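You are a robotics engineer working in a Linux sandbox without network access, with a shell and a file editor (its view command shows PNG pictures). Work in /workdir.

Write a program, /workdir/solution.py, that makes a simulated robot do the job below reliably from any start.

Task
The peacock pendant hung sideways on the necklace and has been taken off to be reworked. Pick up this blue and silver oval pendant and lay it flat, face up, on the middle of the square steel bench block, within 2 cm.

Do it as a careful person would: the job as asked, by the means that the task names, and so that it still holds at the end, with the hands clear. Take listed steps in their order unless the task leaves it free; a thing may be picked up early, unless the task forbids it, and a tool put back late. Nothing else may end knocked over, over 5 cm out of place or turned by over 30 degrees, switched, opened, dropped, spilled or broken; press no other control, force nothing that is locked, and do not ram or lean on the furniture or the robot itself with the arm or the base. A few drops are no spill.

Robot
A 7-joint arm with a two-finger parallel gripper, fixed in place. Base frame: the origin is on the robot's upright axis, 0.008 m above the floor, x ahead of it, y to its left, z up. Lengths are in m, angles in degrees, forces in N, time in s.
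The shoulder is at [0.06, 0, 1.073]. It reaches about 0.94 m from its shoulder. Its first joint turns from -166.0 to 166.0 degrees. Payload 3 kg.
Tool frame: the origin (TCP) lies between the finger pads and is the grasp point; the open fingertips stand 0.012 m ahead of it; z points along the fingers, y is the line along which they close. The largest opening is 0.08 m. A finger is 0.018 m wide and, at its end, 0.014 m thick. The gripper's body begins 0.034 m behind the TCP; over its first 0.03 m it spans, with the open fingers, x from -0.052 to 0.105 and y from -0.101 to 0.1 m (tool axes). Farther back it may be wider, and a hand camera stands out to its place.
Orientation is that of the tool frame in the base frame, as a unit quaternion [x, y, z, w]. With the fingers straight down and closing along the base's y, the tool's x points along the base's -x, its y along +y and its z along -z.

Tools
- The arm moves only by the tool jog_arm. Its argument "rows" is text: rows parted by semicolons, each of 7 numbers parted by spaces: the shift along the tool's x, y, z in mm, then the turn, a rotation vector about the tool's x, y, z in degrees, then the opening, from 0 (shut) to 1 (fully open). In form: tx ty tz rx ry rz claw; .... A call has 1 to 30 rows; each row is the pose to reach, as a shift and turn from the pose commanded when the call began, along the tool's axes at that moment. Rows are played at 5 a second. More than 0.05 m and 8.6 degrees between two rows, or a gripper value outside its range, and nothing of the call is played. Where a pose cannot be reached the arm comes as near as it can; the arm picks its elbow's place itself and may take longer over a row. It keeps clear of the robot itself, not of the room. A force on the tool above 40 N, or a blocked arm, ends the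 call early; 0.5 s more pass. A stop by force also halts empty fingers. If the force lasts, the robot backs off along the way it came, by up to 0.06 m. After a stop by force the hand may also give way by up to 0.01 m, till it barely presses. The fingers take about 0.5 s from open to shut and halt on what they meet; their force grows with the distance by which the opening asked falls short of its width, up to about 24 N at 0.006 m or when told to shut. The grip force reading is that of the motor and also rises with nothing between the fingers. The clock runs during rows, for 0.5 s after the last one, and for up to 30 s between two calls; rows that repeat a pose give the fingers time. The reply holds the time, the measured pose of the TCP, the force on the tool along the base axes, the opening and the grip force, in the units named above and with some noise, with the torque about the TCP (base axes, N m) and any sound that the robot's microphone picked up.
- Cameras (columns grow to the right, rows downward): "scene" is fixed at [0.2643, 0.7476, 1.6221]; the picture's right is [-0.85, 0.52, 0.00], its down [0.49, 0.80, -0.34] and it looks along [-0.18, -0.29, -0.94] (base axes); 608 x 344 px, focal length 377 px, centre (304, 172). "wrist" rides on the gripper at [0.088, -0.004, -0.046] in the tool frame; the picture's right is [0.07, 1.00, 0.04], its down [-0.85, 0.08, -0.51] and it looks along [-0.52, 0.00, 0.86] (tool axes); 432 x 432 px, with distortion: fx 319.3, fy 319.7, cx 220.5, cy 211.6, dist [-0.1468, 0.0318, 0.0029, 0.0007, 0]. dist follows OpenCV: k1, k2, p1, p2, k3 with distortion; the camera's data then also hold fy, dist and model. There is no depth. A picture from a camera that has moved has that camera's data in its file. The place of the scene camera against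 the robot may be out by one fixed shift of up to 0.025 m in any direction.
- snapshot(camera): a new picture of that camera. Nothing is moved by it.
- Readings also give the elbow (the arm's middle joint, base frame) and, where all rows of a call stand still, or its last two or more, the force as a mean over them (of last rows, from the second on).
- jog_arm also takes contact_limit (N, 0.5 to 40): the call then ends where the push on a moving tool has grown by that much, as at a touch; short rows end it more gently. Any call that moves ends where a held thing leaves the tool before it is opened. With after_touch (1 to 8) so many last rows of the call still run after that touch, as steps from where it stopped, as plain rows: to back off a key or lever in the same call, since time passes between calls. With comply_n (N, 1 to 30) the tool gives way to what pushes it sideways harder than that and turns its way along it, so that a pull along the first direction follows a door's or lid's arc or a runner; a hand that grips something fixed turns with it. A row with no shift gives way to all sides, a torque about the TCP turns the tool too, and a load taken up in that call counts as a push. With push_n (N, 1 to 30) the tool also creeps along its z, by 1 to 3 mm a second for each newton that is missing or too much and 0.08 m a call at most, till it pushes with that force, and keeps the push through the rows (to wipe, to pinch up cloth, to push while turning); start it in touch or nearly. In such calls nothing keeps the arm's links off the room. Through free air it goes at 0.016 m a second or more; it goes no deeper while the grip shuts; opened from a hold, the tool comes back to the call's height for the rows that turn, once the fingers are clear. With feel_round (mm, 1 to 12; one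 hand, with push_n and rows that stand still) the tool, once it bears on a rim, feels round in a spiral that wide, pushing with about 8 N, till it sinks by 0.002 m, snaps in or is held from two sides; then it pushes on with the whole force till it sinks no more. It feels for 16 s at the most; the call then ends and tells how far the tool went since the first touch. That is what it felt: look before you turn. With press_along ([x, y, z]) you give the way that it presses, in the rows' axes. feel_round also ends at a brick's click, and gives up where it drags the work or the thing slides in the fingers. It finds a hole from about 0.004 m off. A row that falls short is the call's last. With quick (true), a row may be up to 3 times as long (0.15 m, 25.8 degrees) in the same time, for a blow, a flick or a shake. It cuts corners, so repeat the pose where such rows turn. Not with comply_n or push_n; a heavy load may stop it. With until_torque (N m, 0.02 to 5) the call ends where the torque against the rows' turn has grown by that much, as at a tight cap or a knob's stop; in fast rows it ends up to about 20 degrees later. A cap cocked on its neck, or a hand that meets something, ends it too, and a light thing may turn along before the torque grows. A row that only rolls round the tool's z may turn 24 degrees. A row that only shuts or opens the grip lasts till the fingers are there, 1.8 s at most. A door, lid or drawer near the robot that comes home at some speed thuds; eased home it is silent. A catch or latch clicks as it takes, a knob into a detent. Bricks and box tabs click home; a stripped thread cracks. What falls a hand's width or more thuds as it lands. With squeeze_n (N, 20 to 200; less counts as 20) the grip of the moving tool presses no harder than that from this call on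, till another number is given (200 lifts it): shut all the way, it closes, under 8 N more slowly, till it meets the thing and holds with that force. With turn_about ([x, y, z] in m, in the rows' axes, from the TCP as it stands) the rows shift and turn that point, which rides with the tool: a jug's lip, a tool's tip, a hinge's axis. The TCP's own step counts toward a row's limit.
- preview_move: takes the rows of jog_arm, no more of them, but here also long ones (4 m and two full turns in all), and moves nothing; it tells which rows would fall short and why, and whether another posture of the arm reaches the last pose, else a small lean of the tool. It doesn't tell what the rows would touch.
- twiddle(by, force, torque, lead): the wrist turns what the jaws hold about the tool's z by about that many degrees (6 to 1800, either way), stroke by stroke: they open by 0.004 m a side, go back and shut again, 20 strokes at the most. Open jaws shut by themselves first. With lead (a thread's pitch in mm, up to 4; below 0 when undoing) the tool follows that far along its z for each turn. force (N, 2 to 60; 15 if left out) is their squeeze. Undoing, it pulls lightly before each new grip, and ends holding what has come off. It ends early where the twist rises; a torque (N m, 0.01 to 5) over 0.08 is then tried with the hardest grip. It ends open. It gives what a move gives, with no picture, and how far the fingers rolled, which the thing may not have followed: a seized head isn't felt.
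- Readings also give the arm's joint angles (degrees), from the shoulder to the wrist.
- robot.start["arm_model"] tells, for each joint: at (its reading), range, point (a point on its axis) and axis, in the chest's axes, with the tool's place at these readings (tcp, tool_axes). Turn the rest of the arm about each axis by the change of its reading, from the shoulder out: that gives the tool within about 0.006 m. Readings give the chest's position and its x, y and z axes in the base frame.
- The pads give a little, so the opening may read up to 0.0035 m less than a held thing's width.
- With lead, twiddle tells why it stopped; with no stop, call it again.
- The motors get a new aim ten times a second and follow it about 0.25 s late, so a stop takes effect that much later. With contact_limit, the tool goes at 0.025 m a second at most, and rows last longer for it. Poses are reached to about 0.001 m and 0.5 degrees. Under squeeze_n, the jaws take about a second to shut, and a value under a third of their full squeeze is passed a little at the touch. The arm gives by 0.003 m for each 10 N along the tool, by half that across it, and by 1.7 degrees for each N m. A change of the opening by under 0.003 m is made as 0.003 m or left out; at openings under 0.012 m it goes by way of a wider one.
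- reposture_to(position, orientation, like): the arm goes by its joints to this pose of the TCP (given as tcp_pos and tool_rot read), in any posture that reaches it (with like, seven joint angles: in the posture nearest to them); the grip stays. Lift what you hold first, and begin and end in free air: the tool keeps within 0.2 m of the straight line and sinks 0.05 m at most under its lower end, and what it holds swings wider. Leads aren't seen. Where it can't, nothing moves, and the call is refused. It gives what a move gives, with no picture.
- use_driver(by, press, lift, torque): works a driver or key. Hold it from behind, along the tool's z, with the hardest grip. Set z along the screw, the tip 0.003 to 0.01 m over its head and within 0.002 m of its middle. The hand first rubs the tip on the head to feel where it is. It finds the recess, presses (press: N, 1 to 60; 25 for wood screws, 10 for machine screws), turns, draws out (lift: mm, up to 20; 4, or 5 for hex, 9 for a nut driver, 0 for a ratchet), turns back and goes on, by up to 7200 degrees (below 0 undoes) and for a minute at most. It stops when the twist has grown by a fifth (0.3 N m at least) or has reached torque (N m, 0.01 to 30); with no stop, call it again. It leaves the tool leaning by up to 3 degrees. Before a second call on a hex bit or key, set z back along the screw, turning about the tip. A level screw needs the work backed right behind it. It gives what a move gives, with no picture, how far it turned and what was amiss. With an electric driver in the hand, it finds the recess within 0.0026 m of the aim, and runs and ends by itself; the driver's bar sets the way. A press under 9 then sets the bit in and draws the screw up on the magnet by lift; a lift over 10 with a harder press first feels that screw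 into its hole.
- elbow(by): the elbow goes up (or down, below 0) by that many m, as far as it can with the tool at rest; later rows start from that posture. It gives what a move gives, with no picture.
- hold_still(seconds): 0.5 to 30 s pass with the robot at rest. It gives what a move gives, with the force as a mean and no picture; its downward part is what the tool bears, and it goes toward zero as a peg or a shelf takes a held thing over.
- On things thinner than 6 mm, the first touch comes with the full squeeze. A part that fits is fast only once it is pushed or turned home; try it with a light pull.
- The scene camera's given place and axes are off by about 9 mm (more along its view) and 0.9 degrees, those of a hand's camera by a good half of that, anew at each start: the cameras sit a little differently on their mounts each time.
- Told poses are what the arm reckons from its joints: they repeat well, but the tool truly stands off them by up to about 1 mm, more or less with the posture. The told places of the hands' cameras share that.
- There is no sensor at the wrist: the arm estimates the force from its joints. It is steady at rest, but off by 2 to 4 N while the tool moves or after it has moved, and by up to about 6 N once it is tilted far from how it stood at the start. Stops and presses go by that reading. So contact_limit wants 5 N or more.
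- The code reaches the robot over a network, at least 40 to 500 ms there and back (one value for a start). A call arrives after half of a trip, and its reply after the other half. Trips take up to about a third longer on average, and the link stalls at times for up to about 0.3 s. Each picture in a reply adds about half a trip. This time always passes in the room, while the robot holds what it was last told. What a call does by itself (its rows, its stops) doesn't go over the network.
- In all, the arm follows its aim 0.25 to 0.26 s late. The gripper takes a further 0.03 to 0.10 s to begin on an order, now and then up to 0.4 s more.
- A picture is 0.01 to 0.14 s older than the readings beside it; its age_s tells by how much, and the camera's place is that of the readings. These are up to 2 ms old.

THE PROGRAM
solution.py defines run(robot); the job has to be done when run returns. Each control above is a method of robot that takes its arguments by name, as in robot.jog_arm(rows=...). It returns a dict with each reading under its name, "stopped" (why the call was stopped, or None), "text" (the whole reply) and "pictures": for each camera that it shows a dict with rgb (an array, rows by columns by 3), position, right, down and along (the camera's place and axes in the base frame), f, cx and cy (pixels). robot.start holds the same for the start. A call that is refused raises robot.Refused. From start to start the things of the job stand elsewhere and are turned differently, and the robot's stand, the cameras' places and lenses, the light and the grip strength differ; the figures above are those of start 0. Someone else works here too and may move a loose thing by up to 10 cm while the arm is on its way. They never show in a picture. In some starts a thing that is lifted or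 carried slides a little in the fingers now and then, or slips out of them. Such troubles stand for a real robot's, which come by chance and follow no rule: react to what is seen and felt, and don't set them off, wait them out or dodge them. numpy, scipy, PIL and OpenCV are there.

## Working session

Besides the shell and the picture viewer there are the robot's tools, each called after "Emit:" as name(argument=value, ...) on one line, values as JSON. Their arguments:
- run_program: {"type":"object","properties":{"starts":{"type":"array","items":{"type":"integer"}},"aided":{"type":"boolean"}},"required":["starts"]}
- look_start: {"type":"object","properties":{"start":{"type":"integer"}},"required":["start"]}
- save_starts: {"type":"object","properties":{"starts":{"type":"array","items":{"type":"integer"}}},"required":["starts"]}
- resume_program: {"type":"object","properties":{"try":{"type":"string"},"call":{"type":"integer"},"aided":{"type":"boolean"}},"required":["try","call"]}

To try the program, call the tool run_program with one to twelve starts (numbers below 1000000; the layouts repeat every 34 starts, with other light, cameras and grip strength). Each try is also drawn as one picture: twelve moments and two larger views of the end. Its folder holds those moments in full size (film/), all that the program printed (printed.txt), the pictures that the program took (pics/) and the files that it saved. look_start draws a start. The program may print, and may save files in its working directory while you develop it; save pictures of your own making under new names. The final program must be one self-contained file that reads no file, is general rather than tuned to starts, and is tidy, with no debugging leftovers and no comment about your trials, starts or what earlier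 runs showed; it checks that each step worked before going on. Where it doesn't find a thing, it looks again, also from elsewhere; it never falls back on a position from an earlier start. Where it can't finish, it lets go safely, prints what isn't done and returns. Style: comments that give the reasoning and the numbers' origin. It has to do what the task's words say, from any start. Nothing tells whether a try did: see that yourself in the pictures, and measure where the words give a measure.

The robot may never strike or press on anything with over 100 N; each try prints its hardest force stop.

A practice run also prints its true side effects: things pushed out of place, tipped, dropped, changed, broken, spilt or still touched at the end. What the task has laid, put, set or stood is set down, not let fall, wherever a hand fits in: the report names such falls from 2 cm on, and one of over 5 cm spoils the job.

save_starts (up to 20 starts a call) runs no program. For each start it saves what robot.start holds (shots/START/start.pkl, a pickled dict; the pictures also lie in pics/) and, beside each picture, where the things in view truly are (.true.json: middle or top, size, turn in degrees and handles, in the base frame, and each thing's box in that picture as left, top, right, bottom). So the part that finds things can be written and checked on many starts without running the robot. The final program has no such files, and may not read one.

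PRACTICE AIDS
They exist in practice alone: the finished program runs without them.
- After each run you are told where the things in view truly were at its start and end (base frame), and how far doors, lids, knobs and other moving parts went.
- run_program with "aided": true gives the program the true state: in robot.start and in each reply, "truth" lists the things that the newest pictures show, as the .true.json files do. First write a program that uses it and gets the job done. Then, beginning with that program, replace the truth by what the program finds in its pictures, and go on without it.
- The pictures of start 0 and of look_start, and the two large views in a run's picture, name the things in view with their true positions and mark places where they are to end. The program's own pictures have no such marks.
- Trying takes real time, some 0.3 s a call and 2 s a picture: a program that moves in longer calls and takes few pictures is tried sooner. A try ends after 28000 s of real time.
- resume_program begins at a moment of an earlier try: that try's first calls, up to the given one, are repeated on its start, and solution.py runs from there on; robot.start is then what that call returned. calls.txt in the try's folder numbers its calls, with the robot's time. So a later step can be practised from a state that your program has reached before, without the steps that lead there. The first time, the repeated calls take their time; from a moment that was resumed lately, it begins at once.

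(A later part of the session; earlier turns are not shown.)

```bash
cd /workdir && cat solution.py | head -450
```

```text
"""Lays the peacock pendant flat and face up on the middle of the steel bench block.

The scene camera only suggests where to look. The hand camera is first calibrated on the grain
of the bench, which also gives the bench's height, and then measures the block and the pendant.
The pendant is pinched by its rim where the fingers have room, carried low over bare bench and set
down by touch. Each step is checked, and the job is taken up again from whatever is then seen: a
pendant that was moved or has slipped is fetched again, and one that lies face down is turned over.
"""
from dataclasses import dataclass
from itertools import combinations, product

import cv2
import numpy as np
from scipy.ndimage import map_coordinates, maximum_filter
from scipy.optimize import least_squares, minimize
from scipy.spatial.transform import Rotation

MM = 0.001

# The things' own sizes. They may differ by some percent, which the fits allow for.
STONE_AXES = (16.5 * MM, 11 * MM)  # half length and half width of the oval blue stone
RIM_HEIGHT = 4 * MM                # its widest line above what it lies on
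PENDANT_LENGTH = 38 * MM           # with the silver loop and wire at its ends
PENDANT_HEIGHT = 11 * MM           # with the silver peacock on its face
BLOCK_SIDE = 64 * MM
BLOCK_HEIGHT = 19 * MM
# The stone gives back about half as much blue light as the bench, and the navy and green silk
# beads a third to a tenth. This is the logarithm of a ratio between the two.
STONE_DARKNESS = 0.8

# The robot, from its description.
SHOULDER = np.array([0.06, 0.0])
REACH = 0.79                       # from the shoulder's axis, with the fingers straight down
LEAN_GAIN = 3.6 * MM               # more for each degree that the 0.21 m long hand points outwards
MOST_LEAN = 20                     # degrees; the gripper's body then still clears the block
MOST_LEAN_ON_CAMERA = 8            # the same towards the side where the camera stands out
STRAIGHT_ELBOW = 27                # degrees of the fourth joint, whose axis is set off by 8 cm
FULL_OPENING = 80 * MM
TIP = 12 * MM                      # fingertips ahead of the TCP
FINGER_WIDTH = 18 * MM
FINGER_THICKNESS = 14 * MM
EASE = 0.6 * MM                    # frees the fingertips after a touch, so that they drag nothing
TOUCH = 6.0                        # N; just over the 2 to 4 N error of the force reading

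# A work bench's usual height. It only aims the first pictures, which measure the true one.
USUAL_BENCH = 0.75

# Heights of the TCP over the surface that is worked on.
SEARCH_HEIGHT = 0.20               # the picture then covers the 10 cm that a thing may be moved
LOOK_HEIGHT = 0.09                 # about 2 px a mm, with the thing in the picture's middle
READY_HEIGHT = 0.045               # the fingertips still clear the tools, 3 cm at the tallest
CARRY_LIFT = 0.035                 # clears the block and the tools, and keeps any fall short

# The rim of a face-down pendant lies 4 to 7 mm up. With the hand rolled by so many degrees, the
# higher fingertip passes at 4.5 to 8 mm. The least that works is best: more rides over the stone.
TURN_OVER_ROLLS = (6.5, 8, 9.5, 11.5)
# On edge it falls towards the heavy peacock unless it leans well the other way. At 20 degrees
# over the block, the gripper's 0.2 m wide body still clears the tools.
LAY_OVER_ROLL = 20
ATTEMPTS = 14                      # a slip may take three: to carry it again, turn it and centre it


class GiveUp(Exception):
    """The job can't be finished; the text says what is missing."""


def unit(degrees):
    """Level unit vector(s) at the given heading(s)."""
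    a = np.radians(degrees)
    return np.stack([np.cos(a), np.sin(a)], -1)


def wrap(degrees, about=0.0, period=360.0):
    return about + (degrees - about + period / 2) % period - period / 2


def distance(a, b):
    return float(np.linalg.norm(np.subtract(a, b)))


def azimuth(xy):
    return float(np.degrees(np.arctan2(xy[1] - SHOULDER[1], xy[0] - SHOULDER[0])))


def pulled_in(xy, radius):
    """The place itself, or the one on the way to it that lies `radius` from the shoulder."""
    return SHOULDER + unit(azimuth(xy)) * min(radius, distance(xy, SHOULDER))


def blur(image, sigma):
    return cv2.GaussianBlur(image, (0, 0), sigma)


# ---------------------------------------------------------------- pictures

class View:
    """A picture with its camera. `mount` is the camera's true shift and turn from its told
    pose, in its own axes; `hidden` holds sets of points whose hulls cover the fingers."""

    def __init__(self, picture, mount=np.zeros(6), hidden=()):
        self.picture, self.hidden = picture, hidden
        told = np.array([picture["right"], picture["down"], picture["along"]], float).T
        self.origin = np.asarray(picture["position"]) + told @ mount[:3]
        self.axes = told @ Rotation.from_rotvec(mount[3:]).as_matrix()
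        self.focal = np.array([picture["f"], picture.get("fy", picture["f"])], float)
        self.centre = np.array([picture["cx"], picture["cy"]], float)
        self.dist = np.asarray(picture.get("dist", np.zeros(5)), float)

    def remounted(self, mount):
        return View(self.picture, mount, self.hidden)

    def project(self, points):
        c = (points - self.origin) @ self.axes
        # The clip keeps points far outside the picture from folding back into it.
        n = np.clip(c[..., :2] / np.maximum(c[..., 2:], 1e-6), -1.5, 1.5)
        x, y = n[..., 0], n[..., 1]
        k1, k2, p1, p2, k3 = self.dist
        r2 = x * x + y * y
        radial = 1 + r2 * (k1 + r2 * (k2 + r2 * k3))
        bent = np.stack([x * radial + 2 * p1 * x * y + p2 * (r2 + 2 * x * x),
                         y * radial + 2 * p2 * x * y + p1 * (r2 + 2 * y * y)], -1)
        return self.centre + self.focal * bent

    def on_plane(self, pixels, z):
        """Where the rays through these pixels meet the level plane at height z."""
        matrix = np.array([[self.focal[0], 0, self.centre[0]],
                           [0, self.focal[1], self.centre[1]], [0, 0, 1]])
        n = cv2.undistortPointsIter(np.asarray(pixels, float).reshape(-1, 1, 2), matrix, self.dist,
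                                    None, None, (cv2.TERM_CRITERIA_COUNT, 20, 0))[:, 0]
        rays = np.c_[n, np.ones(len(n))] @ self.axes.T
        return (self.origin + rays * (z - self.origin[2]) / rays[:, 2:])[:, :2]

    def aim(self, z):
        """The place at height z that lies in the picture's middle."""
        return self.on_plane(self.centre, z)[0]

    def carried_to(self, xy, z, new_z):
        """The place at height new_z that lies in line with the given one."""
        return self.origin[:2] + (xy - self.origin[:2]) * (self.origin[2] - new_z) / (self.origin[2] - z)

    def clear_pixels(self):
        clear = np.ones(self.picture["rgb"].shape[:2], np.uint8)
        for points in self.hidden:
            cv2.fillConvexPoly(clear, cv2.convexHull(self.project(points).astype(np.int32)), 0)
        return clear


class TopView:
    """A square of the level plane at height z as if seen from straight above, so that things
    have their true size and shape. Columns run along x and rows along y. Colours are
    logarithms: light, shade and colour cast then only add to them and drop out of differences."""

    def __init__(self, view, centre, half, step, z):
        self.step = step
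        n = round(half / step)
        self.corner = np.asarray(centre, float) - n * step
        ticks = np.arange(2 * n + 1) * step
        self.xy = self.corner + np.stack(np.meshgrid(ticks, ticks), -1)
        pixels = np.float32(view.project(np.dstack([self.xy, np.full(self.xy.shape[:2], z)])))
        # The slight blur and the 4 added grey levels keep the noise of dark pixels down.
        colour = np.log(blur(np.float32(view.picture["rgb"]), 0.6) + 4)
        self.colour = cv2.remap(colour, pixels, None, cv2.INTER_LINEAR, borderMode=cv2.BORDER_REPLICATE)
        self.seen = cv2.remap(view.clear_pixels(), pixels, None, cv2.INTER_NEAREST) > 0

    def sample(self, image, xy):
        cells = (np.asarray(xy) - self.corner) / self.step
        return map_coordinates(image, [cells[..., 1], cells[..., 0]], order=1, output=float)

    def shifted(self, image, offset):
        """The image's values at `offset` (in m) from each cell."""
        move = np.float32([[1, 0, -offset[0] / self.step], [0, 1, -offset[1] / self.step]])
        return cv2.warpAffine(np.float32(image), move, image.shape[::-1])

    def against_ground(self):
        """The colours less those of the ground about them: their median over 7 cm, in which
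        the pendant or a tool's handle is the lesser part. OpenCV's wide median needs bytes,
        and 45 steps for each unit of the logarithm just fit into one."""
        shrink = self.step * 21 / 0.07
        small = cv2.resize(self.colour, None, fx=shrink, fy=shrink, interpolation=cv2.INTER_AREA)
        ground = np.float32(cv2.medianBlur(np.uint8(small * 45 + 0.5), 21)) / 45
        return self.colour - cv2.resize(blur(ground, 1), self.seen.shape[::-1])

    def peaks(self, scores, headings, apart, count):
        """The best few (score, place, heading), from one map of scores for each heading."""
        best = np.max(scores, 0) * self.seen
        cells = np.argwhere((best == maximum_filter(best, round(apart / self.step))) & (best > 0))
        found = [(best[r, c], self.xy[r, c], headings[np.argmax([s[r, c] for s in scores])])
                 for r, c in cells]
        return sorted(found, key=lambda f: -f[0])[:count]


def blueness(colour):
    return colour[..., 2] - (colour[..., 0] + colour[..., 1]) / 2


def slopes(image, smoothing=0.7):
    """Slopes along x and y, per cell, less the broad part that soft shadows give."""
    sharp = blur(image, smoothing) - blur(image, 4)
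    return cv2.Sobel(sharp, -1, 1, 0) / 8, cv2.Sobel(sharp, -1, 0, 1) / 8


# ---------------------------------------------------------------- the hand camera's calibration

def bench_grain(view, centre, z):
    """The bench's fine speckle in cells of 1 mm, and the cells where nothing else shows."""
    top = TopView(view, centre, 0.13, MM, z)
    grey = top.colour.mean(2)
    grain = blur(grey, 0.8) - blur(grey, 3)
    spread = 1.5 * np.median(np.abs(grain[top.seen])) + 1e-6  # its standard deviation
    # Things stand off the plane and shadows move with the hand: their strong edges are left out.
    strong = cv2.blur(np.float32(np.abs(grain) > 4 * spread), (5, 5)) > 0.4
    bare = cv2.erode(np.uint8(top.seen & ~strong), np.ones((7, 7))) > 0
    return top, np.float32(np.clip(grain / spread, -3, 3) * bare), bare


def match_grain(first, second, search):
    """Places of 4 cm patches of speckle in one top view, and up to `search` cells off in another."""
    (top, grain, bare), (_, other, other_bare) = first, second
    other = np.pad(other, search)
    half, pairs = 20, []
    for r, c in product(range(0, len(grain) - 2 * half, half), repeat=2):
        patch = np.s_[r:r + 2 * half + 1, c:c + 2 * half + 1]
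        if min(bare[patch].mean(), other_bare[patch].mean()) < 0.7:
            continue
        size = 2 * (half + search) + 1
        match = cv2.matchTemplate(other[r:r + size, c:c + size], grain[patch], cv2.TM_CCORR_NORMED)
        _, best, _, (x, y) = cv2.minMaxLoc(match)
        # Unrelated speckle of this size correlates by about 0.25 at the most.
        if best > 0.3 and 0 < min(x, y) and max(x, y) < 2 * search:
            fine = [(a - b) / (2 * min(a - 2 * m + b, -1e-6))
                    for a, m, b in (match[y, x - 1:x + 2], match[y - 1:y + 2, x])]
            place = top.xy[r + half, c + half]
            pairs.append([place, place + (np.array([x, y]) - search + fine) * top.step])
    return np.reshape(pairs, (-1, 2, 2))


def calibrate(views, centre, z):
    """The camera's mount and the bench's height with which all views agree, or None."""
    fit = np.r_[np.zeros(6), z]
    for search in (30, 5):  # first over the whole error of the told poses, then what is left
        mounted = [view.remounted(fit[:6]) for view in views]
        grains = [bench_grain(view, centre, fit[6]) for view in mounted]
        matches = []
        for i, j in combinations(range(len(views)), 2):
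            places = np.insert(match_grain(grains[i], grains[j], search), 2, fit[6], axis=2)
            if len(places) >= 8:
                matches.append((i, j, mounted[i].project(places[:, 0]), mounted[j].project(places[:, 1])))
        if len({k for match in matches for k in match[:2]}) < len(views):
            return None

        def gaps(p):
            moved = [view.remounted(p[:6]) for view in views]
            return np.concatenate([moved[i].on_plane(a, p[6]) - moved[j].on_plane(b, p[6])
                                   for i, j, a, b in matches]).ravel() / MM

        # The mount is told to about 5 mm and 0.5 degrees; that holds what the views leave open.
        for loss in ("soft_l1", "cauchy"):
            fit = least_squares(lambda p: np.r_[gaps(p), p[:3] / (5 * MM), p[3:6] / np.radians(0.5)],
                                fit, loss=loss, x_scale=MM).x
        if abs(fit[6] - z) > 0.12:
            return None
    # The arm's own poses are good to 1 mm, so true matches agree better than that.
    return (fit[:6], fit[6]) if np.median(np.abs(gaps(fit))) < 0.7 else None


# ---------------------------------------------------------------- the block

@dataclass
class Block:
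    xy: np.ndarray
    heading: float
    top: float
    score: float  # how clearly its four edges show, 0 to 1

    @property
    def sure(self):
        # Three edges alone, as between some other things, can score no more than 0.375.
        return self.score > 0.4

    def covers(self, xy, margin=0.0):
        along_sides = (np.asarray(xy) - self.xy) @ unit([self.heading, self.heading + 90]).T
        return np.abs(along_sides).max(-1) < BLOCK_SIDE / 2 + margin


def steel_slopes(top):
    """Slopes of the brightness and of two hues, each in units of its own grain, and the sum of
    their squares. Steel mirrors the room, and may differ from the bench by a faint hue alone."""
    red, green, _ = cv2.split(top.colour)
    gx, gy = slopes(np.dstack([top.colour.mean(2), blueness(top.colour), red - green]), 1.0)
    if top.seen.any():
        grain = np.median(np.hypot(gx, gy)[top.seen], 0) + 1e-4
        gx, gy = gx / grain, gy / grain
    return gx, gy, np.sum(gx ** 2 + gy ** 2, 2)


def straight_edges(top, gx, gy, power, normal):
    """How surely, 0 to 1, an edge with this normal passes each cell: the share of the slopes that
    stays the same for 9 mm to either side. Grain and clutter cancel out over that length."""
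    n = round(9 * MM / top.step)
    offsets = np.stack(np.meshgrid(*[np.arange(-n, n + 1)] * 2), -1)
    line = np.maximum(1 - np.abs(offsets @ normal), 0) * (np.linalg.norm(offsets, axis=2) <= n)
    line /= line.sum()
    across = cv2.filter2D(gx * float(normal[0]) + gy * float(normal[1]), -1, line)
    # Grain alone has a power of about 4; half of that is added so that still fainter lines fade.
    return np.sum(across ** 2, 2) / (cv2.filter2D(power, -1, line) + 2)


def side_points(normal, count):
    """Points along one side of the block's top, from its middle. They end 13 mm short of the
    rounded corners, as an edge is judged over 9 mm more."""
    along = np.linspace(-1, 1, count)[:, None] * [-normal[1], normal[0]]
    return BLOCK_SIDE / 2 * normal + (BLOCK_SIDE / 2 - 13 * MM) * along


def find_blocks(view, centre, half, step, bench):
    """The likeliest blocks, best first: four straight edges round a mostly plain square of its size."""
    top = TopView(view, centre, half, step, bench + BLOCK_HEIGHT)
    gx, gy, power = steel_slopes(top)
    seen = cv2.erode(np.uint8(top.seen), np.ones((5, 5)))
    # The bead box's compartments are square too, but full of detail well beyond the grain. The
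    # busiest third of the places is left out, so that the pendant may lie on the block.
    busy = blur(np.tanh(np.maximum(np.sqrt(power) - 2, 0) / 4), 2)
    inner = [top.shifted(busy, p) for p in 0.35 * BLOCK_SIDE * unit(np.arange(0, 360, 30))]
    busy = np.mean(np.sort(inner, 0)[:8], 0)
    headings, scores = np.arange(0, 90, 4), []
    for heading in headings:
        sides = []
        for normal in unit([heading, heading + 90]):
            edges = straight_edges(top, gx, gy, power, normal) * seen
            sides += [np.mean([top.shifted(edges, p) for p in side_points(n, 3)], 0)
                      for n in (normal, -normal)]
        scores.append((np.mean(sides, 0) + np.min(sides, 0)) / 2 - busy)
    # Two edges alone, as at some other thing's corner, can score no more than 0.25.
    return [Block(xy, heading, bench + BLOCK_HEIGHT, score)
            for score, xy, heading in top.peaks(scores, headings, BLOCK_SIDE, 3) if score > 0.25]


def block_in_place(view, block):
    """Whether the sides that the hand leaves in view still lie where they were, to 3 mm."""
    top = TopView(view, block.xy, BLOCK_SIDE, MM, block.top)
    gx, gy, power = steel_slopes(top)
    seen = cv2.erode(np.float32(top.seen), np.ones((9, 9)))
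    support = []
    for normal in unit(block.heading + np.arange(4) * 90):
        points = block.xy + side_points(normal, 20)
        points = points[top.sample(seen, points) > 0.99]
        if len(points) >= 6:
            edges = straight_edges(top, gx, gy, power, normal)
            support.append(max(top.sample(edges, points + normal * d * MM).mean() for d in range(-3, 4)))
    return min(support, default=0.0) > 0.4  # a full edge gives 1, and the bench's grain about 0.2


# ---------------------------------------------------------------- the pendant

@dataclass
class Pendant:
    xy: np.ndarray      # the stone's middle
    ground: float       # the height of what it lies on
    heading: float      # of its long axis
    outline: float = 0  # how much of its rim lies on the oval, 0 to 1
    blue: float = 0     # the share of the oval that is deep blue
    bare: float = 0     # the share that has the stone's own tint, however dull the light makes it
    dark: float = 0     # by how much its darkest parts give less blue light than the ground

    @property
    def plausible(self):
        # The peacock hides up to half of the rim, while a straight or round edge follows less
        # than a third of the oval. In between, the colour decides. The necklace's silk beads are
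        # oval too, and the darkest follow over half of the rim, so darkness counts against that.
        return self.outline + min(self.blue, 0.1) - max(self.dark - STONE_DARKNESS, 0) / 3 > 0.4

    @property
    def face_up(self):
        # The silver peacock hides a good half of the face; the back is bare stone.
        return self.bare < 0.66

    def lies_like(self, other):
        # A slanted view shows the thick stone's side too, which shifts its outline by up to 3 mm
        # and turns so plump an oval by up to 15 degrees. On edge, only its place can be compared.
        turn = abs(wrap(self.heading - other.heading, period=180)) if self.outline else 0
        return distance(self.xy, other.xy) < 4 * MM and turn < 20


def oval(heading, count, scale=1.0):
    """Points round the stone's rim, from its middle, and their outward normals."""
    a, b = STONE_AXES
    t = unit(np.arange(count) * 360 / count)
    axes = unit([heading, heading + 90])
    normals = t * [b, a] / np.linalg.norm(t * [b, a], axis=1)[:, None]
    return t * [a * scale, b * scale] @ axes, normals @ axes


def in_oval(offsets, heading, a, b):
    return np.hypot(offsets @ unit(heading) / a, offsets @ unit(heading + 90) / b) < 1


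def deep_blue(colour):
    """The cells that are at least half as blue and as dark against the ground as the stone is."""
    return (blueness(colour) > 0.25) & (colour[..., 0] < -0.5)


def stone_slopes(colour):
    """Slopes of how much a cell looks like the stone: bluer than the ground, and dark in red."""
    return slopes(np.clip(blueness(colour), 0, 0.5) + 0.6 * np.clip(-colour[..., 0], 0, 1.5))


def guess_pendant(view, centre, half, ground, count):
    """The best (score, place, heading) for a dark, bluish oval of the pendant's size."""
    top = TopView(view, centre, half, 1.5 * MM, ground + RIM_HEIGHT)
    colour = top.against_ground()
    gx, gy = stone_slopes(colour)
    # Copper discs are as large and as dark, but red.
    tint = np.clip(0.6 + 3 * blur(blueness(colour), 4), 0.1, 1)
    # Parts of the pliers and of the robot fit the oval too, but go on beyond it.
    unlike_ground = np.minimum(np.abs(colour).max(2) / 0.5, 1)
    beyond = np.mean([top.shifted(unlike_ground, p) for p in 25 * MM * unit(np.arange(0, 360, 20))], 0)
    headings, scores = np.arange(0, 180, 20), []
    for heading in headings:
        rim = [top.shifted(np.tanh(np.maximum(-gx * n[0] - gy * n[1], 0) / 0.04), p)
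               for p, n in zip(*oval(heading, 16))]
        scores.append(np.mean(rim, 0) * tint * (1 - 0.7 * beyond))
    return top.peaks(scores, headings, 30 * MM, count)


def fit_pendant(view, xy, heading, ground):
    """Fits the oval to the stone's rim near a guess, in a hand camera's picture."""
    top = TopView(view, xy, 45 * MM, 0.5 * MM, ground + RIM_HEIGHT)
    colour = blur(top.against_ground(), 1)
    blue = np.clip(blueness(colour) / 0.5, 0, 1)
    gx, gy = stone_slopes(colour)

    def outline(p):  # p: shift in mm, turn in steps of 5 degrees, size in steps of 5 %
        points, normals = oval(heading + 5 * p[2], 64, 1 + 0.05 * p[3])
        points = points + xy + p[:2] * MM
        inward = -top.sample(gx, points) * normals[:, 0] - top.sample(gy, points) * normals[:, 1]
        spilt = top.sample(blue, points + normals * 1.5 * MM)
        return np.mean(np.tanh(np.maximum(inward, 0) / 0.06) - 0.7 * spilt)

    starts = [np.array([*p, 0.0]) for p in product(range(-4, 5, 2), range(-4, 5, 2), range(-9, 10, 3))]
    # The bounds keep an oval that slides along some long edge inside the top view.
    fits = [minimize(lambda p: 0.04 * p[3] ** 2 - outline(p), start, method="Nelder-Mead", bounds=[(-20, 20)] * 4,
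                     options={"initial_simplex": start + np.vstack([np.zeros(4), np.eye(4)]),
                              "xatol": 0.05, "fatol": 1e-3})
            for start in sorted(starts, key=outline)[-4:]]
    p = min(fits, key=lambda fit: fit.fun).x
    middle, turned = xy + p[:2] * MM, heading + 5 * p[2]
    inside = in_oval(top.xy - middle, turned, *(0.9 * np.array(STONE_AXES)))
    tint = blueness(colour)[inside]
    return Pendant(middle, ground, turned, outline(p), deep_blue(colour)[inside].mean(),
                   np.mean(tint > 0.4 * np.percentile(tint, 90)), -np.percentile(colour[inside, 2], 15))
```

View /tmp/last.png

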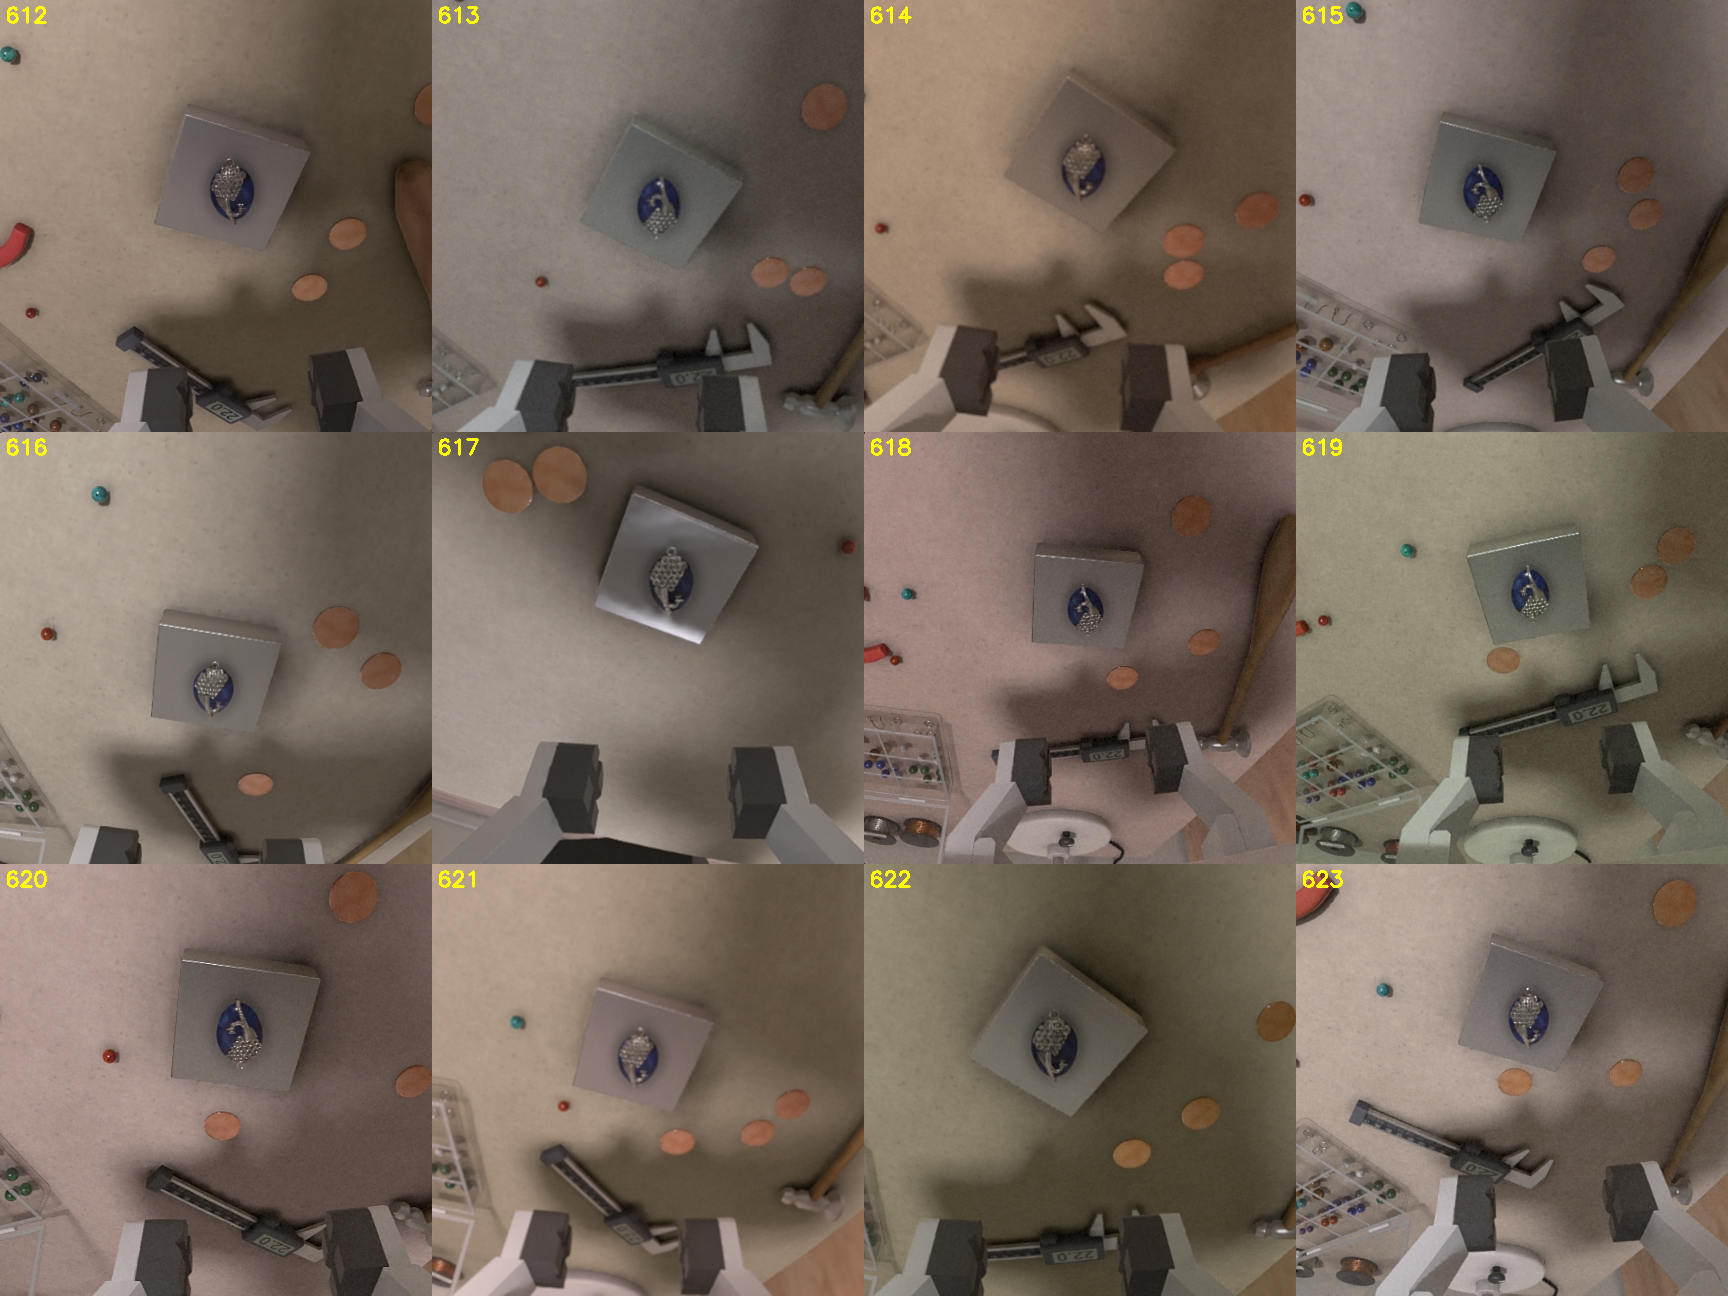

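View /tmp/seq.png

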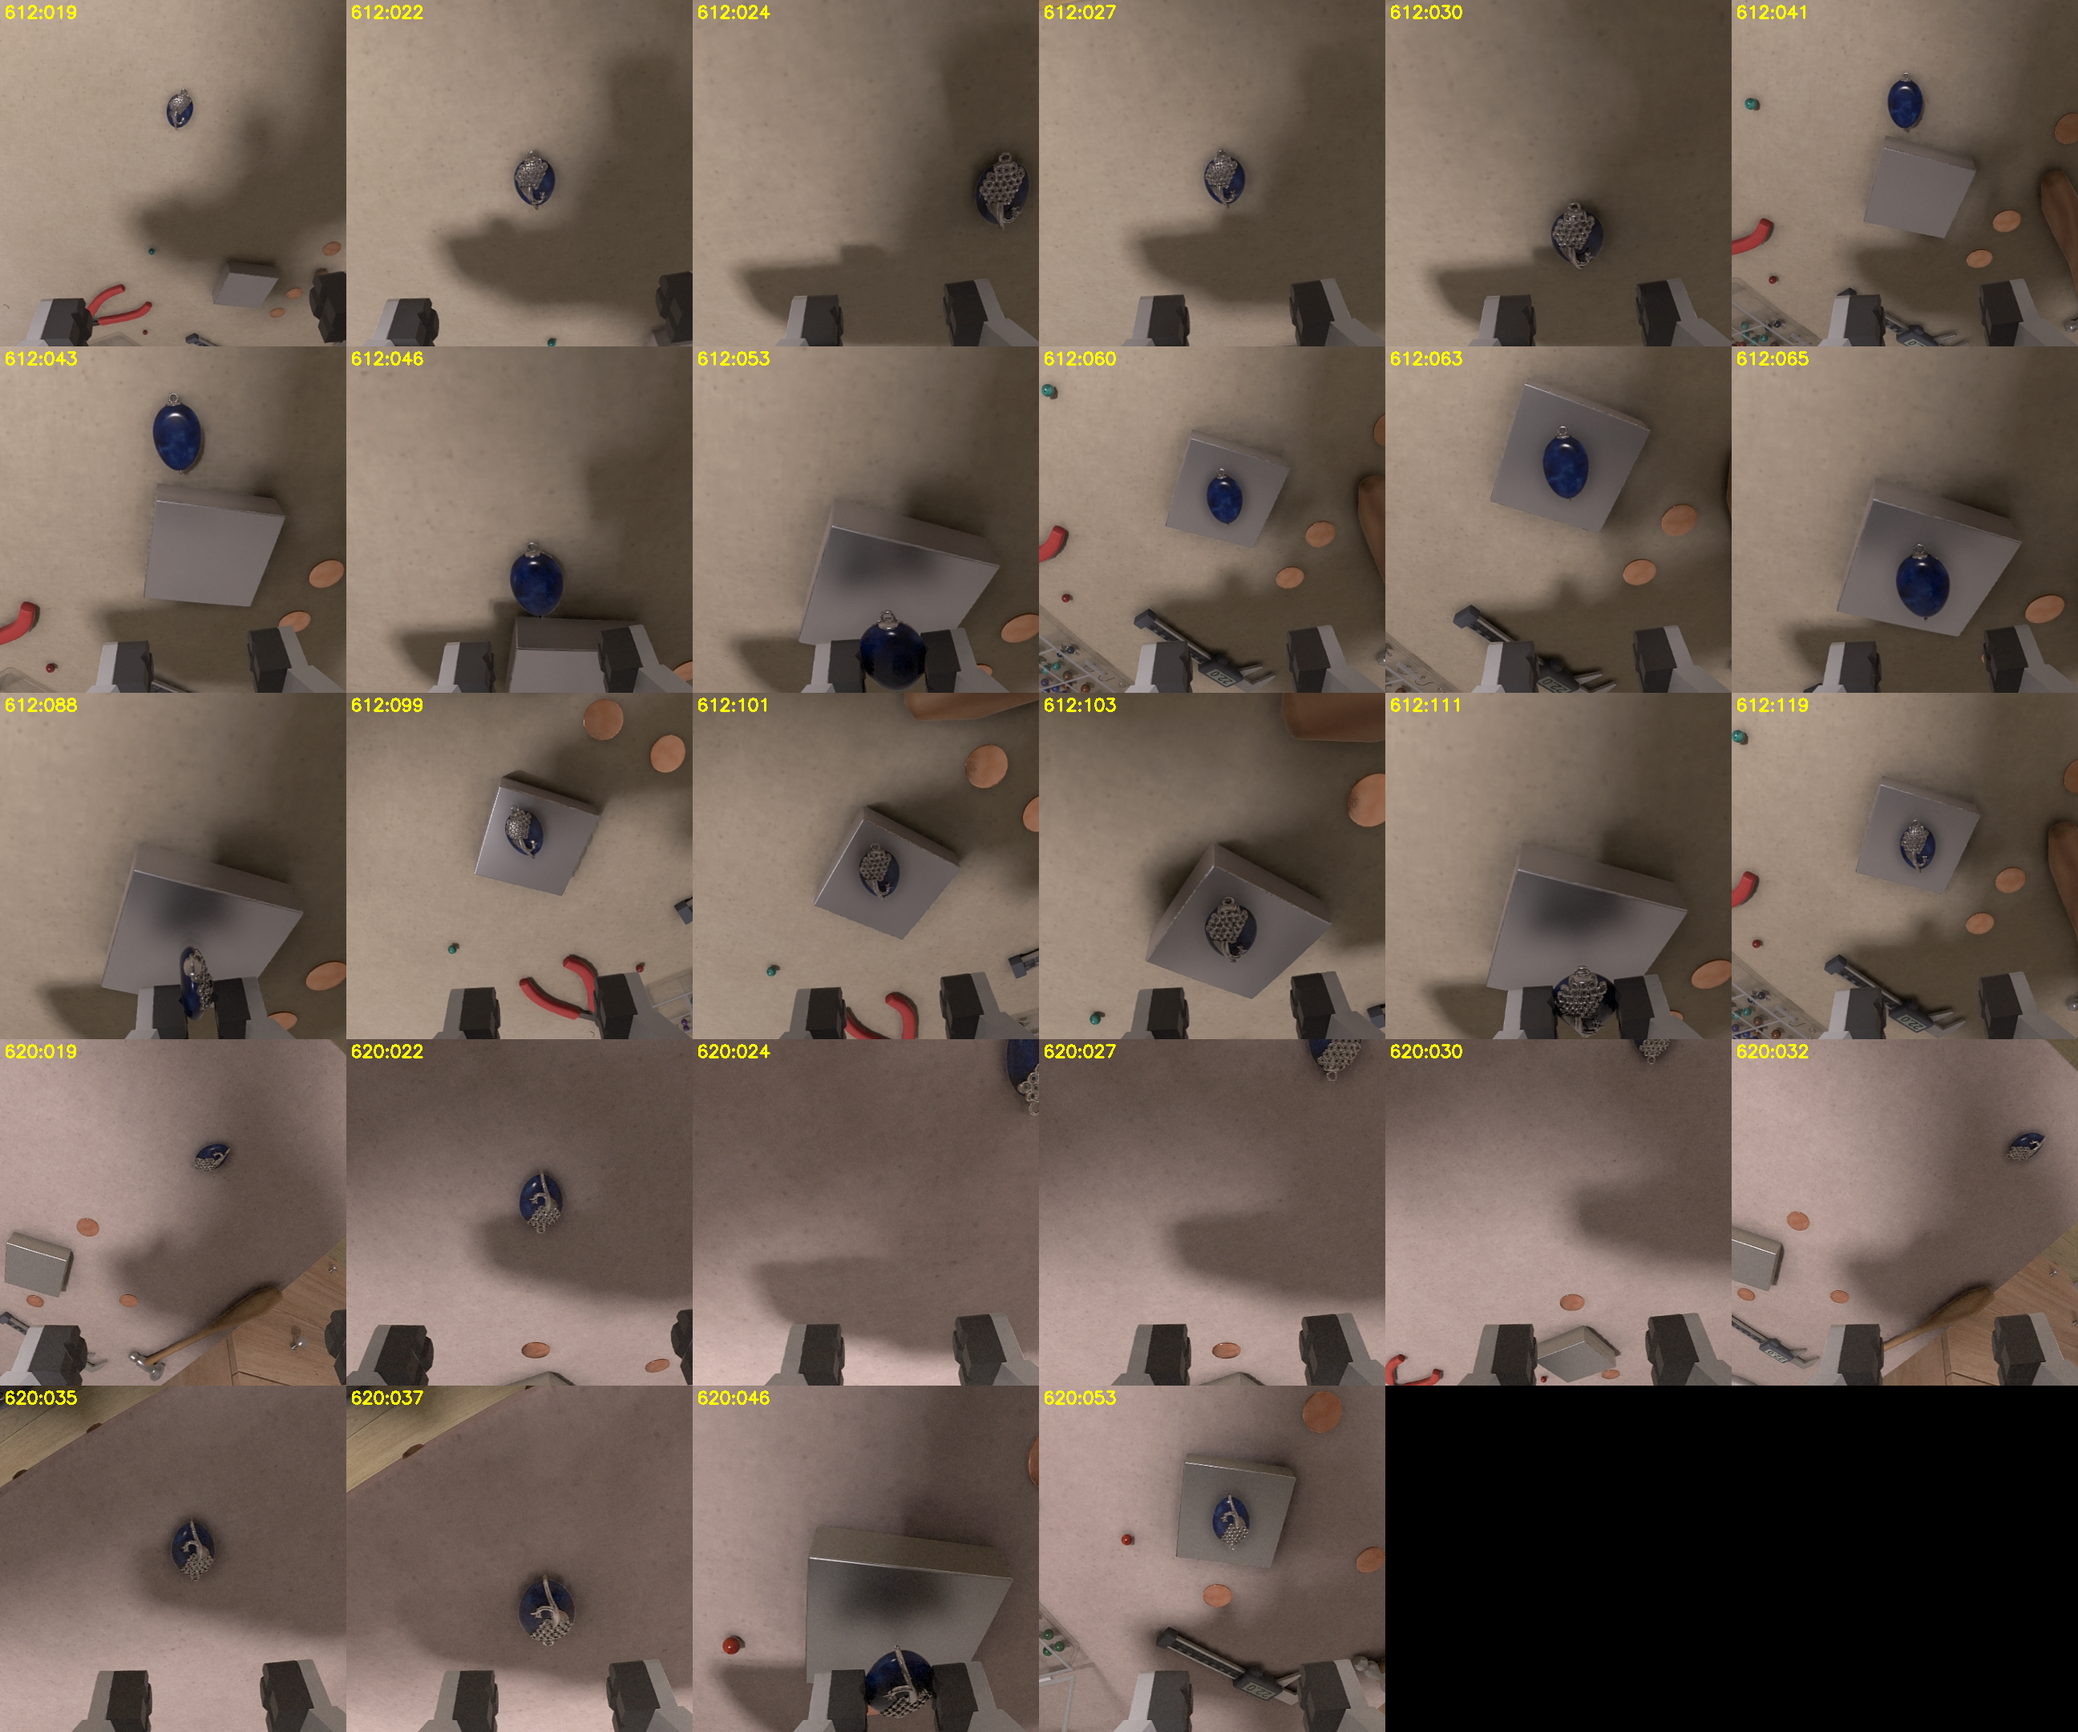

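```bash
cd /workdir && sed -n 450,800p solution.py
```

```text
                   np.mean(tint > 0.4 * np.percentile(tint, 90)), -np.percentile(colour[inside, 2], 15))


def find_leaning_pendant(view, bench, block):
    """A pendant that has slid off the block may stand against its side, where it shows as a
    strip of blue and not as an oval. Gives it as if it lay along that side, or None."""
    top = TopView(view, block.xy, 1.3 * BLOCK_SIDE, MM, block.top - RIM_HEIGHT)
    blue, steel = blur(blueness(top.colour), 1), block.covers(top.xy)
    if top.seen[steel].mean() < 0.5:
        return None
    blue -= max(np.median(blue[top.seen & steel]), np.median(blue[top.seen & ~steel]))
    beside = block.covers(top.xy, PENDANT_HEIGHT + 3 * MM) & ~block.covers(top.xy, -3 * MM)
    cells = top.xy[beside & top.seen & (blue > 0.2)]
    # The stone's rim alone covers some 100 square mm, and a bead 30.
    if len(cells) < 50:
        return None
    offset = cells.mean(0) - block.xy
    outwards = max(block.heading + np.arange(4) * 90, key=lambda heading: offset @ unit(heading))
    along = unit(outwards + 90)
    # Half its thickness and its lean put its middle about 8 mm off the side.
    xy = block.xy + (BLOCK_SIDE / 2 + 8 * MM) * unit(outwards) + (offset @ along) * along
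    return Pendant(xy, bench, outwards + 90)


def find_propped_pendant(view, near, bench, block):
    """A pendant that has fallen may stand on edge against a tool. It is then told by its colour
    and its length alone, and so only within the 12 cm that it may have rolled. Or gives None."""
    top = TopView(view, near, 0.12, MM, bench + STONE_AXES[1])
    colour = blur(top.against_ground(), 0.8)
    red, green, blue = cv2.split(colour)
    stone = deep_blue(colour) & top.seen
    # Gaps of 4 mm are bridged, as the silver wire crosses the stone.
    count, labels = cv2.connectedComponents(cv2.dilate(np.uint8(stone), np.ones((5, 5))))
    for patch in sorted((stone & (labels == k) for k in range(1, count)), key=np.sum, reverse=True):
        cells = top.xy[patch]
        if len(cells) < 80:  # square mm, a little under its rim's area
            break
        xy, along = cells.mean(0), np.linalg.eigh(np.cov(cells.T))[1][:, 1]
        # Its blue outdoes its green by about 0.5, and that of steel or turquoise by half as much.
        # The purple pliers' handles have more red than green.
        like_stone = (np.median((blue - green)[patch]) > 0.33 and np.median((green - red)[patch]) > 0
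                      and np.median(blue[patch]) > -STONE_DARKNESS)
        if like_stone and 0.55 < np.ptp(cells @ along) / PENDANT_LENGTH < 1.1 and not block.covers(xy):
            return Pendant(xy, bench, np.degrees(np.arctan2(along[1], along[0])))
    return None


def find_pendant(view, centre, half, bench, block, fallen_near):
    """The pendant in a hand camera's picture, on the block or else on the bench, or None."""
    def best(ground, middle, span, possible):
        # Six guesses, as the four silk beads may all come first.
        fits = [fit_pendant(view, xy, heading, ground)
                for _, xy, heading in guess_pendant(view, middle, span, ground, 6) if possible(xy)]
        return max((p for p in fits if p.plausible), key=lambda p: p.outline + min(p.blue, 0.3), default=None)

    # It may overhang the block by half. One that lies behind the block shows in nearly the same
    # place, but with that half of its rim hidden.
    on_block = best(block.top, block.xy, BLOCK_SIDE, lambda xy: block.covers(xy, 6 * MM))
    if on_block and block.covers(on_block.xy, (2 if on_block.outline > 0.45 else -4) * MM):
        return on_block
    flat = best(bench, centre, half, lambda xy: not block.covers(xy))
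    # On edge, one side of it may still follow the oval, with more blue in it than its face has.
    if flat and not flat.outline < 0.45 < flat.blue:
        return flat
    propped = None if fallen_near is None else find_propped_pendant(view, fallen_near, bench, block)
    return find_leaning_pendant(view, bench, block) or propped or flat


def stone_side(view, tcp, heading):
    """On which side along the tool's y, 1 or -1, the back of a pendant held on edge lies: the
    blue stone rests on one pad and the peacock on the other."""
    top = TopView(view, tcp[:2], 20 * MM, 0.5 * MM, tcp[2] - 4 * MM)
    across = (top.xy - tcp[:2]) @ unit(heading + 90)
    blue = blueness(top.colour)
    blue = np.clip(blue - np.median(blue) - 0.2, 0, 0.3) * (np.abs(across) < PENDANT_HEIGHT)
    return 1 if (blue * across).sum() > 0 else -1


# ---------------------------------------------------------------- the grasp and the way

@dataclass
class Grasp:
    turn: float         # of the hand from the pendant's long axis
    shift: float        # along the pads, from the pendant's middle
    room: float         # between each open finger and the pendant

    @property
    def span(self):
        """The pendant's width along the line in which the fingers close."""
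        c, s = unit(self.turn)
        return 2 * float(np.hypot(STONE_AXES[1] * c, PENDANT_LENGTH / 2 * s))

    def place(self, pendant):
        return pendant.xy + self.shift * unit(pendant.heading + self.turn)


def not_bench(top):
    """The cells of a top view that show something other than the bench, lit or in shadow."""
    colour = blur(top.against_ground(), 0.8)
    tinted = np.linalg.norm(colour - colour.mean(2, keepdims=True), axis=2) > 0.15
    # Shadows are dark too, so grey things are told by their sharp edges: 6 % a mm and more.
    sharp = np.hypot(*slopes(top.colour.mean(2))) > 0.06
    return (tinted | sharp) & top.seen


def without_specks(cells):
    """A 6 mm bead covers some 28 cells; specks of under a third of that are the bench's grain."""
    _, labels, stats, _ = cv2.connectedComponentsWithStats(np.uint8(cells))
    return cells & (stats[labels, cv2.CC_STAT_AREA] >= 9)


def clutter(view, pendant, block):
    """The places about the pendant where something else stands, and how much each one counts."""
    if pendant.ground == block.top:
        return np.zeros((0, 2)), np.zeros(0)
    top = TopView(view, pendant.xy, 0.07, MM, pendant.ground + RIM_HEIGHT)
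    taken = not_bench(top)
    # The pendant itself, with 5 mm for its shadow; its top shows further from the camera than it is.
    lean = view.carried_to(pendant.xy, pendant.ground + PENDANT_HEIGHT, pendant.ground + RIM_HEIGHT) - pendant.xy
    for part, scale in ((0, 1), (0.4, 0.95), (1, 0.75)):
        taken &= ~in_oval(top.xy - pendant.xy - part * lean, pendant.heading,
                          scale * PENDANT_LENGTH / 2 + 5 * MM, scale * STONE_AXES[1] + 5 * MM)
    # What is a third redder than the bench is neither pendant nor shadow, however close it lies. It
    # counts fivefold: a handle that is pinched by a few square mm would be carried off too.
    red, green, _ = cv2.split(blur(top.against_ground(), 0.8))
    weights = np.maximum(without_specks(taken) | block.covers(top.xy, 2 * MM),
                         5 * without_specks((red - green > 0.3) & top.seen))
    return top.xy[weights > 0], weights[weights > 0]


def plan_grasp(view, pendant, block, failed):
    """The grasp whose fingers come down and close over bare bench. It is best straight across
    the stone's middle with room to spare; `failed` holds the turns that didn't work here."""
    cells, weights = clutter(view, pendant, block)

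    def cost(grasp):
        heading = pendant.heading + grasp.turn
        offsets = np.abs((cells - grasp.place(pendant)) @ unit([heading, heading + 90]).T)
        gaps = (offsets - [FINGER_WIDTH / 2, grasp.span / 2 + grasp.room + FINGER_THICKNESS]).max(1)
        # Each square mm under a finger counts in full, and less so up to 3 mm beside it.
        crowding = np.clip(1 - gaps / (3 * MM), 0, 1) @ weights
        awkward = 0.4 * abs(grasp.turn) + 2 * abs(grasp.shift) / MM - 0.8 * grasp.room / MM
        # Two failures outweigh a turn by 30 degrees.
        tried = 10 * sum(abs(wrap(grasp.turn - turn, period=180)) < 25 for turn in failed)
        # The hand leans along its heading, so only the outward part of that adds to the reach.
        outwards = abs(unit(heading) @ unit(azimuth(pendant.xy)))
        beyond = distance(grasp.place(pendant), SHOULDER) - REACH - MOST_LEAN * LEAN_GAIN * outwards ** 2
        return crowding + awkward + tried + 10 * max(beyond / MM, 0)

    # The hand is placed to about 2 mm, so 3 mm is the least room; a 4 mm shift leaves the
    # stone's widest point well on the 18 mm pads.
    return min((Grasp(turn, shift * MM, room * MM) for turn, shift, room in
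                product(range(-80, 91, 10), (0, -2, 2, -4, 4), (7, 5, 3))), key=cost)


def plan_way(views, start, block, bench):
    """The corners, none or one, of a way to the block that leads over bare bench. Should the
    pendant fall, it then strikes no bead and lodges against no tool."""
    middle = (start + block.xy) / 2
    tops = [TopView(view, middle, 0.25, MM, bench + RIM_HEIGHT) for view in views]
    top = tops[0]
    # From the side, the block and the pendant seem up to 2 cm larger than they are.
    others = ~block.covers(top.xy, 0.02) & (np.linalg.norm(top.xy - start, axis=2) > PENDANT_LENGTH / 2 + 0.02)
    taken = np.any([without_specks(not_bench(t)) for t in tops], 0) & others
    room = cv2.distanceTransform(np.uint8(~taken), cv2.DIST_L2, 3) * MM
    # It bounces about 3 cm. A stretch over a thing counts as ten over bare bench, and an unseen one as two.
    risk = 2 - np.any([t.seen for t in tops], 0) + 9 * np.exp(-(np.minimum(room, 1) / 0.03) ** 2)

    def cost(corners):  # a corner has to save as much as 2 cm of way
        return sum(0.02 + distance(a, b) * top.sample(risk, np.linspace(a, b, 40)).mean()
                   for a, b in zip([start, *corners], [*corners, block.xy]))

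    places = middle + np.array(list(product(np.linspace(-0.1, 0.1, 11), repeat=2)))
    return min([[], *([xy] for xy in places if distance(xy, SHOULDER) < REACH)], key=cost)


# ---------------------------------------------------------------- the arm

FINGERS_DOWN = Rotation.from_euler("Y", 180, degrees=True)


def hand_rotation(heading, lean=0.0, roll=0.0):
    """Fingers down, with the camera looking along `heading`. `lean` turns the camera towards
    straight down, and `roll` raises the finger on the tool's +y side."""
    return Rotation.from_euler("ZYX", [heading, lean, roll], degrees=True) * FINGERS_DOWN


def free_heading(heading, xy):
    """The same heading, counted so that a turn to it stays in the last joint's range. That joint
    reads about azimuth less heading, and the middle of its range is -45 degrees."""
    return wrap(heading, azimuth(xy) + 45)


def reaching_lean(xy, heading):
    """The lean that points the fingers outwards to a place beyond their upright reach. It is
    twice the least, which then also does for a heading 45 degrees off the arm's line."""
    needed = max(distance(xy, SHOULDER) - REACH, 0) / LEAN_GAIN
    return np.clip(-2 * needed * unit(heading) @ unit(azimuth(xy)), -MOST_LEAN_ON_CAMERA, MOST_LEAN)


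class Arm:
    def __init__(self, robot):
        self.robot = robot
        self.state = robot.start
        self.opening = FULL_OPENING  # as last asked for
        self.mount = np.zeros(6)

    @property
    def position(self):
        return np.array(self.state["tcp_pos"])

    @property
    def rotation(self):
        return Rotation.from_quat(self.state["tool_rot"])

    @property
    def angles(self):
        """Heading, lean and roll."""
        heading, lean, roll = (self.rotation * FINGERS_DOWN.inv()).as_euler("ZYX", degrees=True)
        return np.array([free_heading(heading, self.position), lean, roll])

    @property
    def heading(self):
        return self.angles[0]

    @property
    def width(self):
        return self.state["gripper_width"]

    @property
    def tips(self):
        """The height of the fingertips' lowest corner."""
        corner = [FINGER_WIDTH / 2, self.width / 2 + FINGER_THICKNESS, TIP]
        return self.position[2] - np.abs(self.rotation.as_matrix()[2]) @ corner

    @property
    def holding(self):
        # Less than 4 mm is the wire or the loop at most, even with the pads' give.
        return self.opening == 0 and self.width > 4 * MM

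    @property
    def on_edge(self):
        """The pendant is held by its two faces, and not across its rim."""
        return self.holding and self.width < PENDANT_HEIGHT + 2 * MM

    @property
    def across_rim(self):
        # The reading may fall short of the stone's width by the pads' 3.5 mm of give.
        return self.holding and self.width > 2 * STONE_AXES[1] - 5 * MM

    def play(self, rows, **options):
        """Plays rows of (shift in m, turn in degrees, opening in m). True unless it was stopped."""
        text = ";".join(" ".join(f"{v:.3f}" for v in (*np.divide(shift, MM), *turn, opening / FULL_OPENING))
                        for shift, turn, opening in rows)
        self.state = self.robot.jog_arm(rows=text, **options)
        return not self.state["stopped"]

    def move(self, xy, z, heading=None, lean=0.0, roll=0.0, step=0.04, **options):
        """Goes in a straight line, by `step` a row. True unless it was stopped. The rows are
        reckoned from the measured pose, as a stop or the end of its reach resets the arm's aim."""
        start, goal = self.position, np.array([*xy, z])
        first = self.angles
        heading = first[0] if heading is None else free_heading(heading, xy)
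        last = np.array([heading, lean + reaching_lean(xy, heading), roll])
        # Rows may turn 8.6 degrees; 20 of them at 7.5 keep a call under half a turn.
        count = int(np.ceil(max(distance(start, goal) / step, distance(first, last) / 7.5, 1)))
        for parts in np.array_split(np.arange(1, count + 1) / count, np.ceil(count / 20)):
            here, back = self.position, self.rotation.inv()
            # Rows may shift 5 cm, so one of 4 cm can't make up for a call that fell further short.
            if distance(here, start + (goal - start) * (parts[0] - 1 / count)) > 8 * MM:
                return False
            rows = [(back.apply(start + (goal - start) * part - here),
                     (back * hand_rotation(*(first + (last - first) * part))).as_rotvec(degrees=True),
                     self.opening) for part in parts]
            if not self.play(rows + rows[-1:], **options):  # the repeated row lets it come to rest
                return False
        return True

    def take_posture(self, joints):
        """Goes by its joints, to the pose that the arm's model gives for these angles. False if
        it finds no way there."""
        model = self.robot.start["arm_model"]
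        tcp, tool = np.array(model["tcp"]), Rotation.from_matrix(np.transpose(model["tool_axes"]))
        for k in reversed(range(len(joints))):
            turn = Rotation.from_rotvec(np.multiply(model["axis"][k], joints[k] - model["at"][k]), degrees=True)
            tcp, tool = model["point"][k] + turn.apply(tcp - model["point"][k]), turn * tool
        try:
            self.state = self.robot.reposture_to(position=(tcp + self.state["chest position"]).tolist(),
                                                 orientation=tool.as_quat().tolist(), like=list(map(float, joints)))
        except self.robot.Refused:
            return False
        return not self.state["stopped"]

    def unfold(self, out):
        """Takes the working posture towards azimuth `out`: elbow up, fingers down, 1 m high."""
        working = [out, 5, 0, 120, 0, 55, 0]
        if self.take_posture(working):
            return
        # The mast on the robot's stand may lie in the forearm's recess, which opens along the sixth
        # joint's axis. A step of 0.2 m that way leaves a hand's width between the two.
        aside = np.array(self.robot.start["arm_model"]["axis"][5][:2])
        self.move(self.position[:2] + 0.2 * aside, self.position[2], step=0.02)
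        # The arm then stretches up and back, turns its hand over the 1.6 m high mast, and bends again.
        for goal in ([50, -30, 100, 30, 0, 100, 45], [50, -30, 0, 30, 0, 100, 45],
                     [50, -30, 0, 130, 0, 70, 0], working):
            joints = np.array(self.state["joint angles"])
            # In legs of 45 degrees the tool stays well within the 0.2 m that it may stray. Past
            # a leg that is refused, the arm may still find its own way to the next one.
            for leg in np.linspace(joints, goal, int(np.abs(goal - joints).max() / 45) + 2)[1:]:
                arrived = self.take_posture(leg)
                if self.state["stopped"]:
                    raise GiveUp("the arm met something on its way out, so the pendant was left where it is")
        if not arrived:
            raise GiveUp("the arm found no way to the bench, so the pendant was left where it is")

    def rise(self, height, step=0.02):
        """Straight back along the fingers."""
        count = max(int(np.ceil(height / step)), 1)
        return self.play([((0, 0, -height * (k + 1) / count), (0, 0, 0), self.opening) for k in range(count)])

    def rise_to(self, z):
        """True if the TCP is then at least about that high. A fingertip that chatters on the
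        block may stop the first tries."""
        for _ in range(8):
            if self.position[2] < z - 8 * MM:
                self.rise(z - self.position[2])
            self.free_elbow(z)
            if self.position[2] > z - 8 * MM:
                return True
        return False

    def free_elbow(self, z):
        """At the end of its reach the elbow may pass through straight, and rows don't bring it
        back. It is then bent again by the joints, with the hand a little nearer and over z."""
        joints = self.state["joint angles"]
        if joints[3] < STRAIGHT_ELBOW:
            xy = pulled_in(self.position[:2], min(distance(self.position[:2], SHOULDER), REACH) - 0.02)
            self.state = self.robot.reposture_to(
                position=[*xy.tolist(), float(max(z, self.position[2])) + 0.01],
                orientation=hand_rotation(self.heading).as_quat().tolist(),
                like=[azimuth(xy), 50, 0, 80, 0, 50, float(azimuth(xy) - self.heading)])

    def touch_down(self, xy, ground, roll=0.0):
        """Sinks until it touches, and tells if it did. It aims 6 mm under the ground, for the
        error of that height and the arm's give. Rows of 2.5 mm keep the touch light, and half of
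        that where the stone comes down flat on the steel, with nothing to soften it."""
        step = (1.25 if self.across_rim else 2.5) * MM
        return not self.move(xy, ground + TIP - 6 * MM, roll=roll, step=step, contact_limit=TOUCH)

    def set_opening(self, opening):
        """By 6 mm a row, so that the fingers meet and leave the pendant slowly. When it rolls
```

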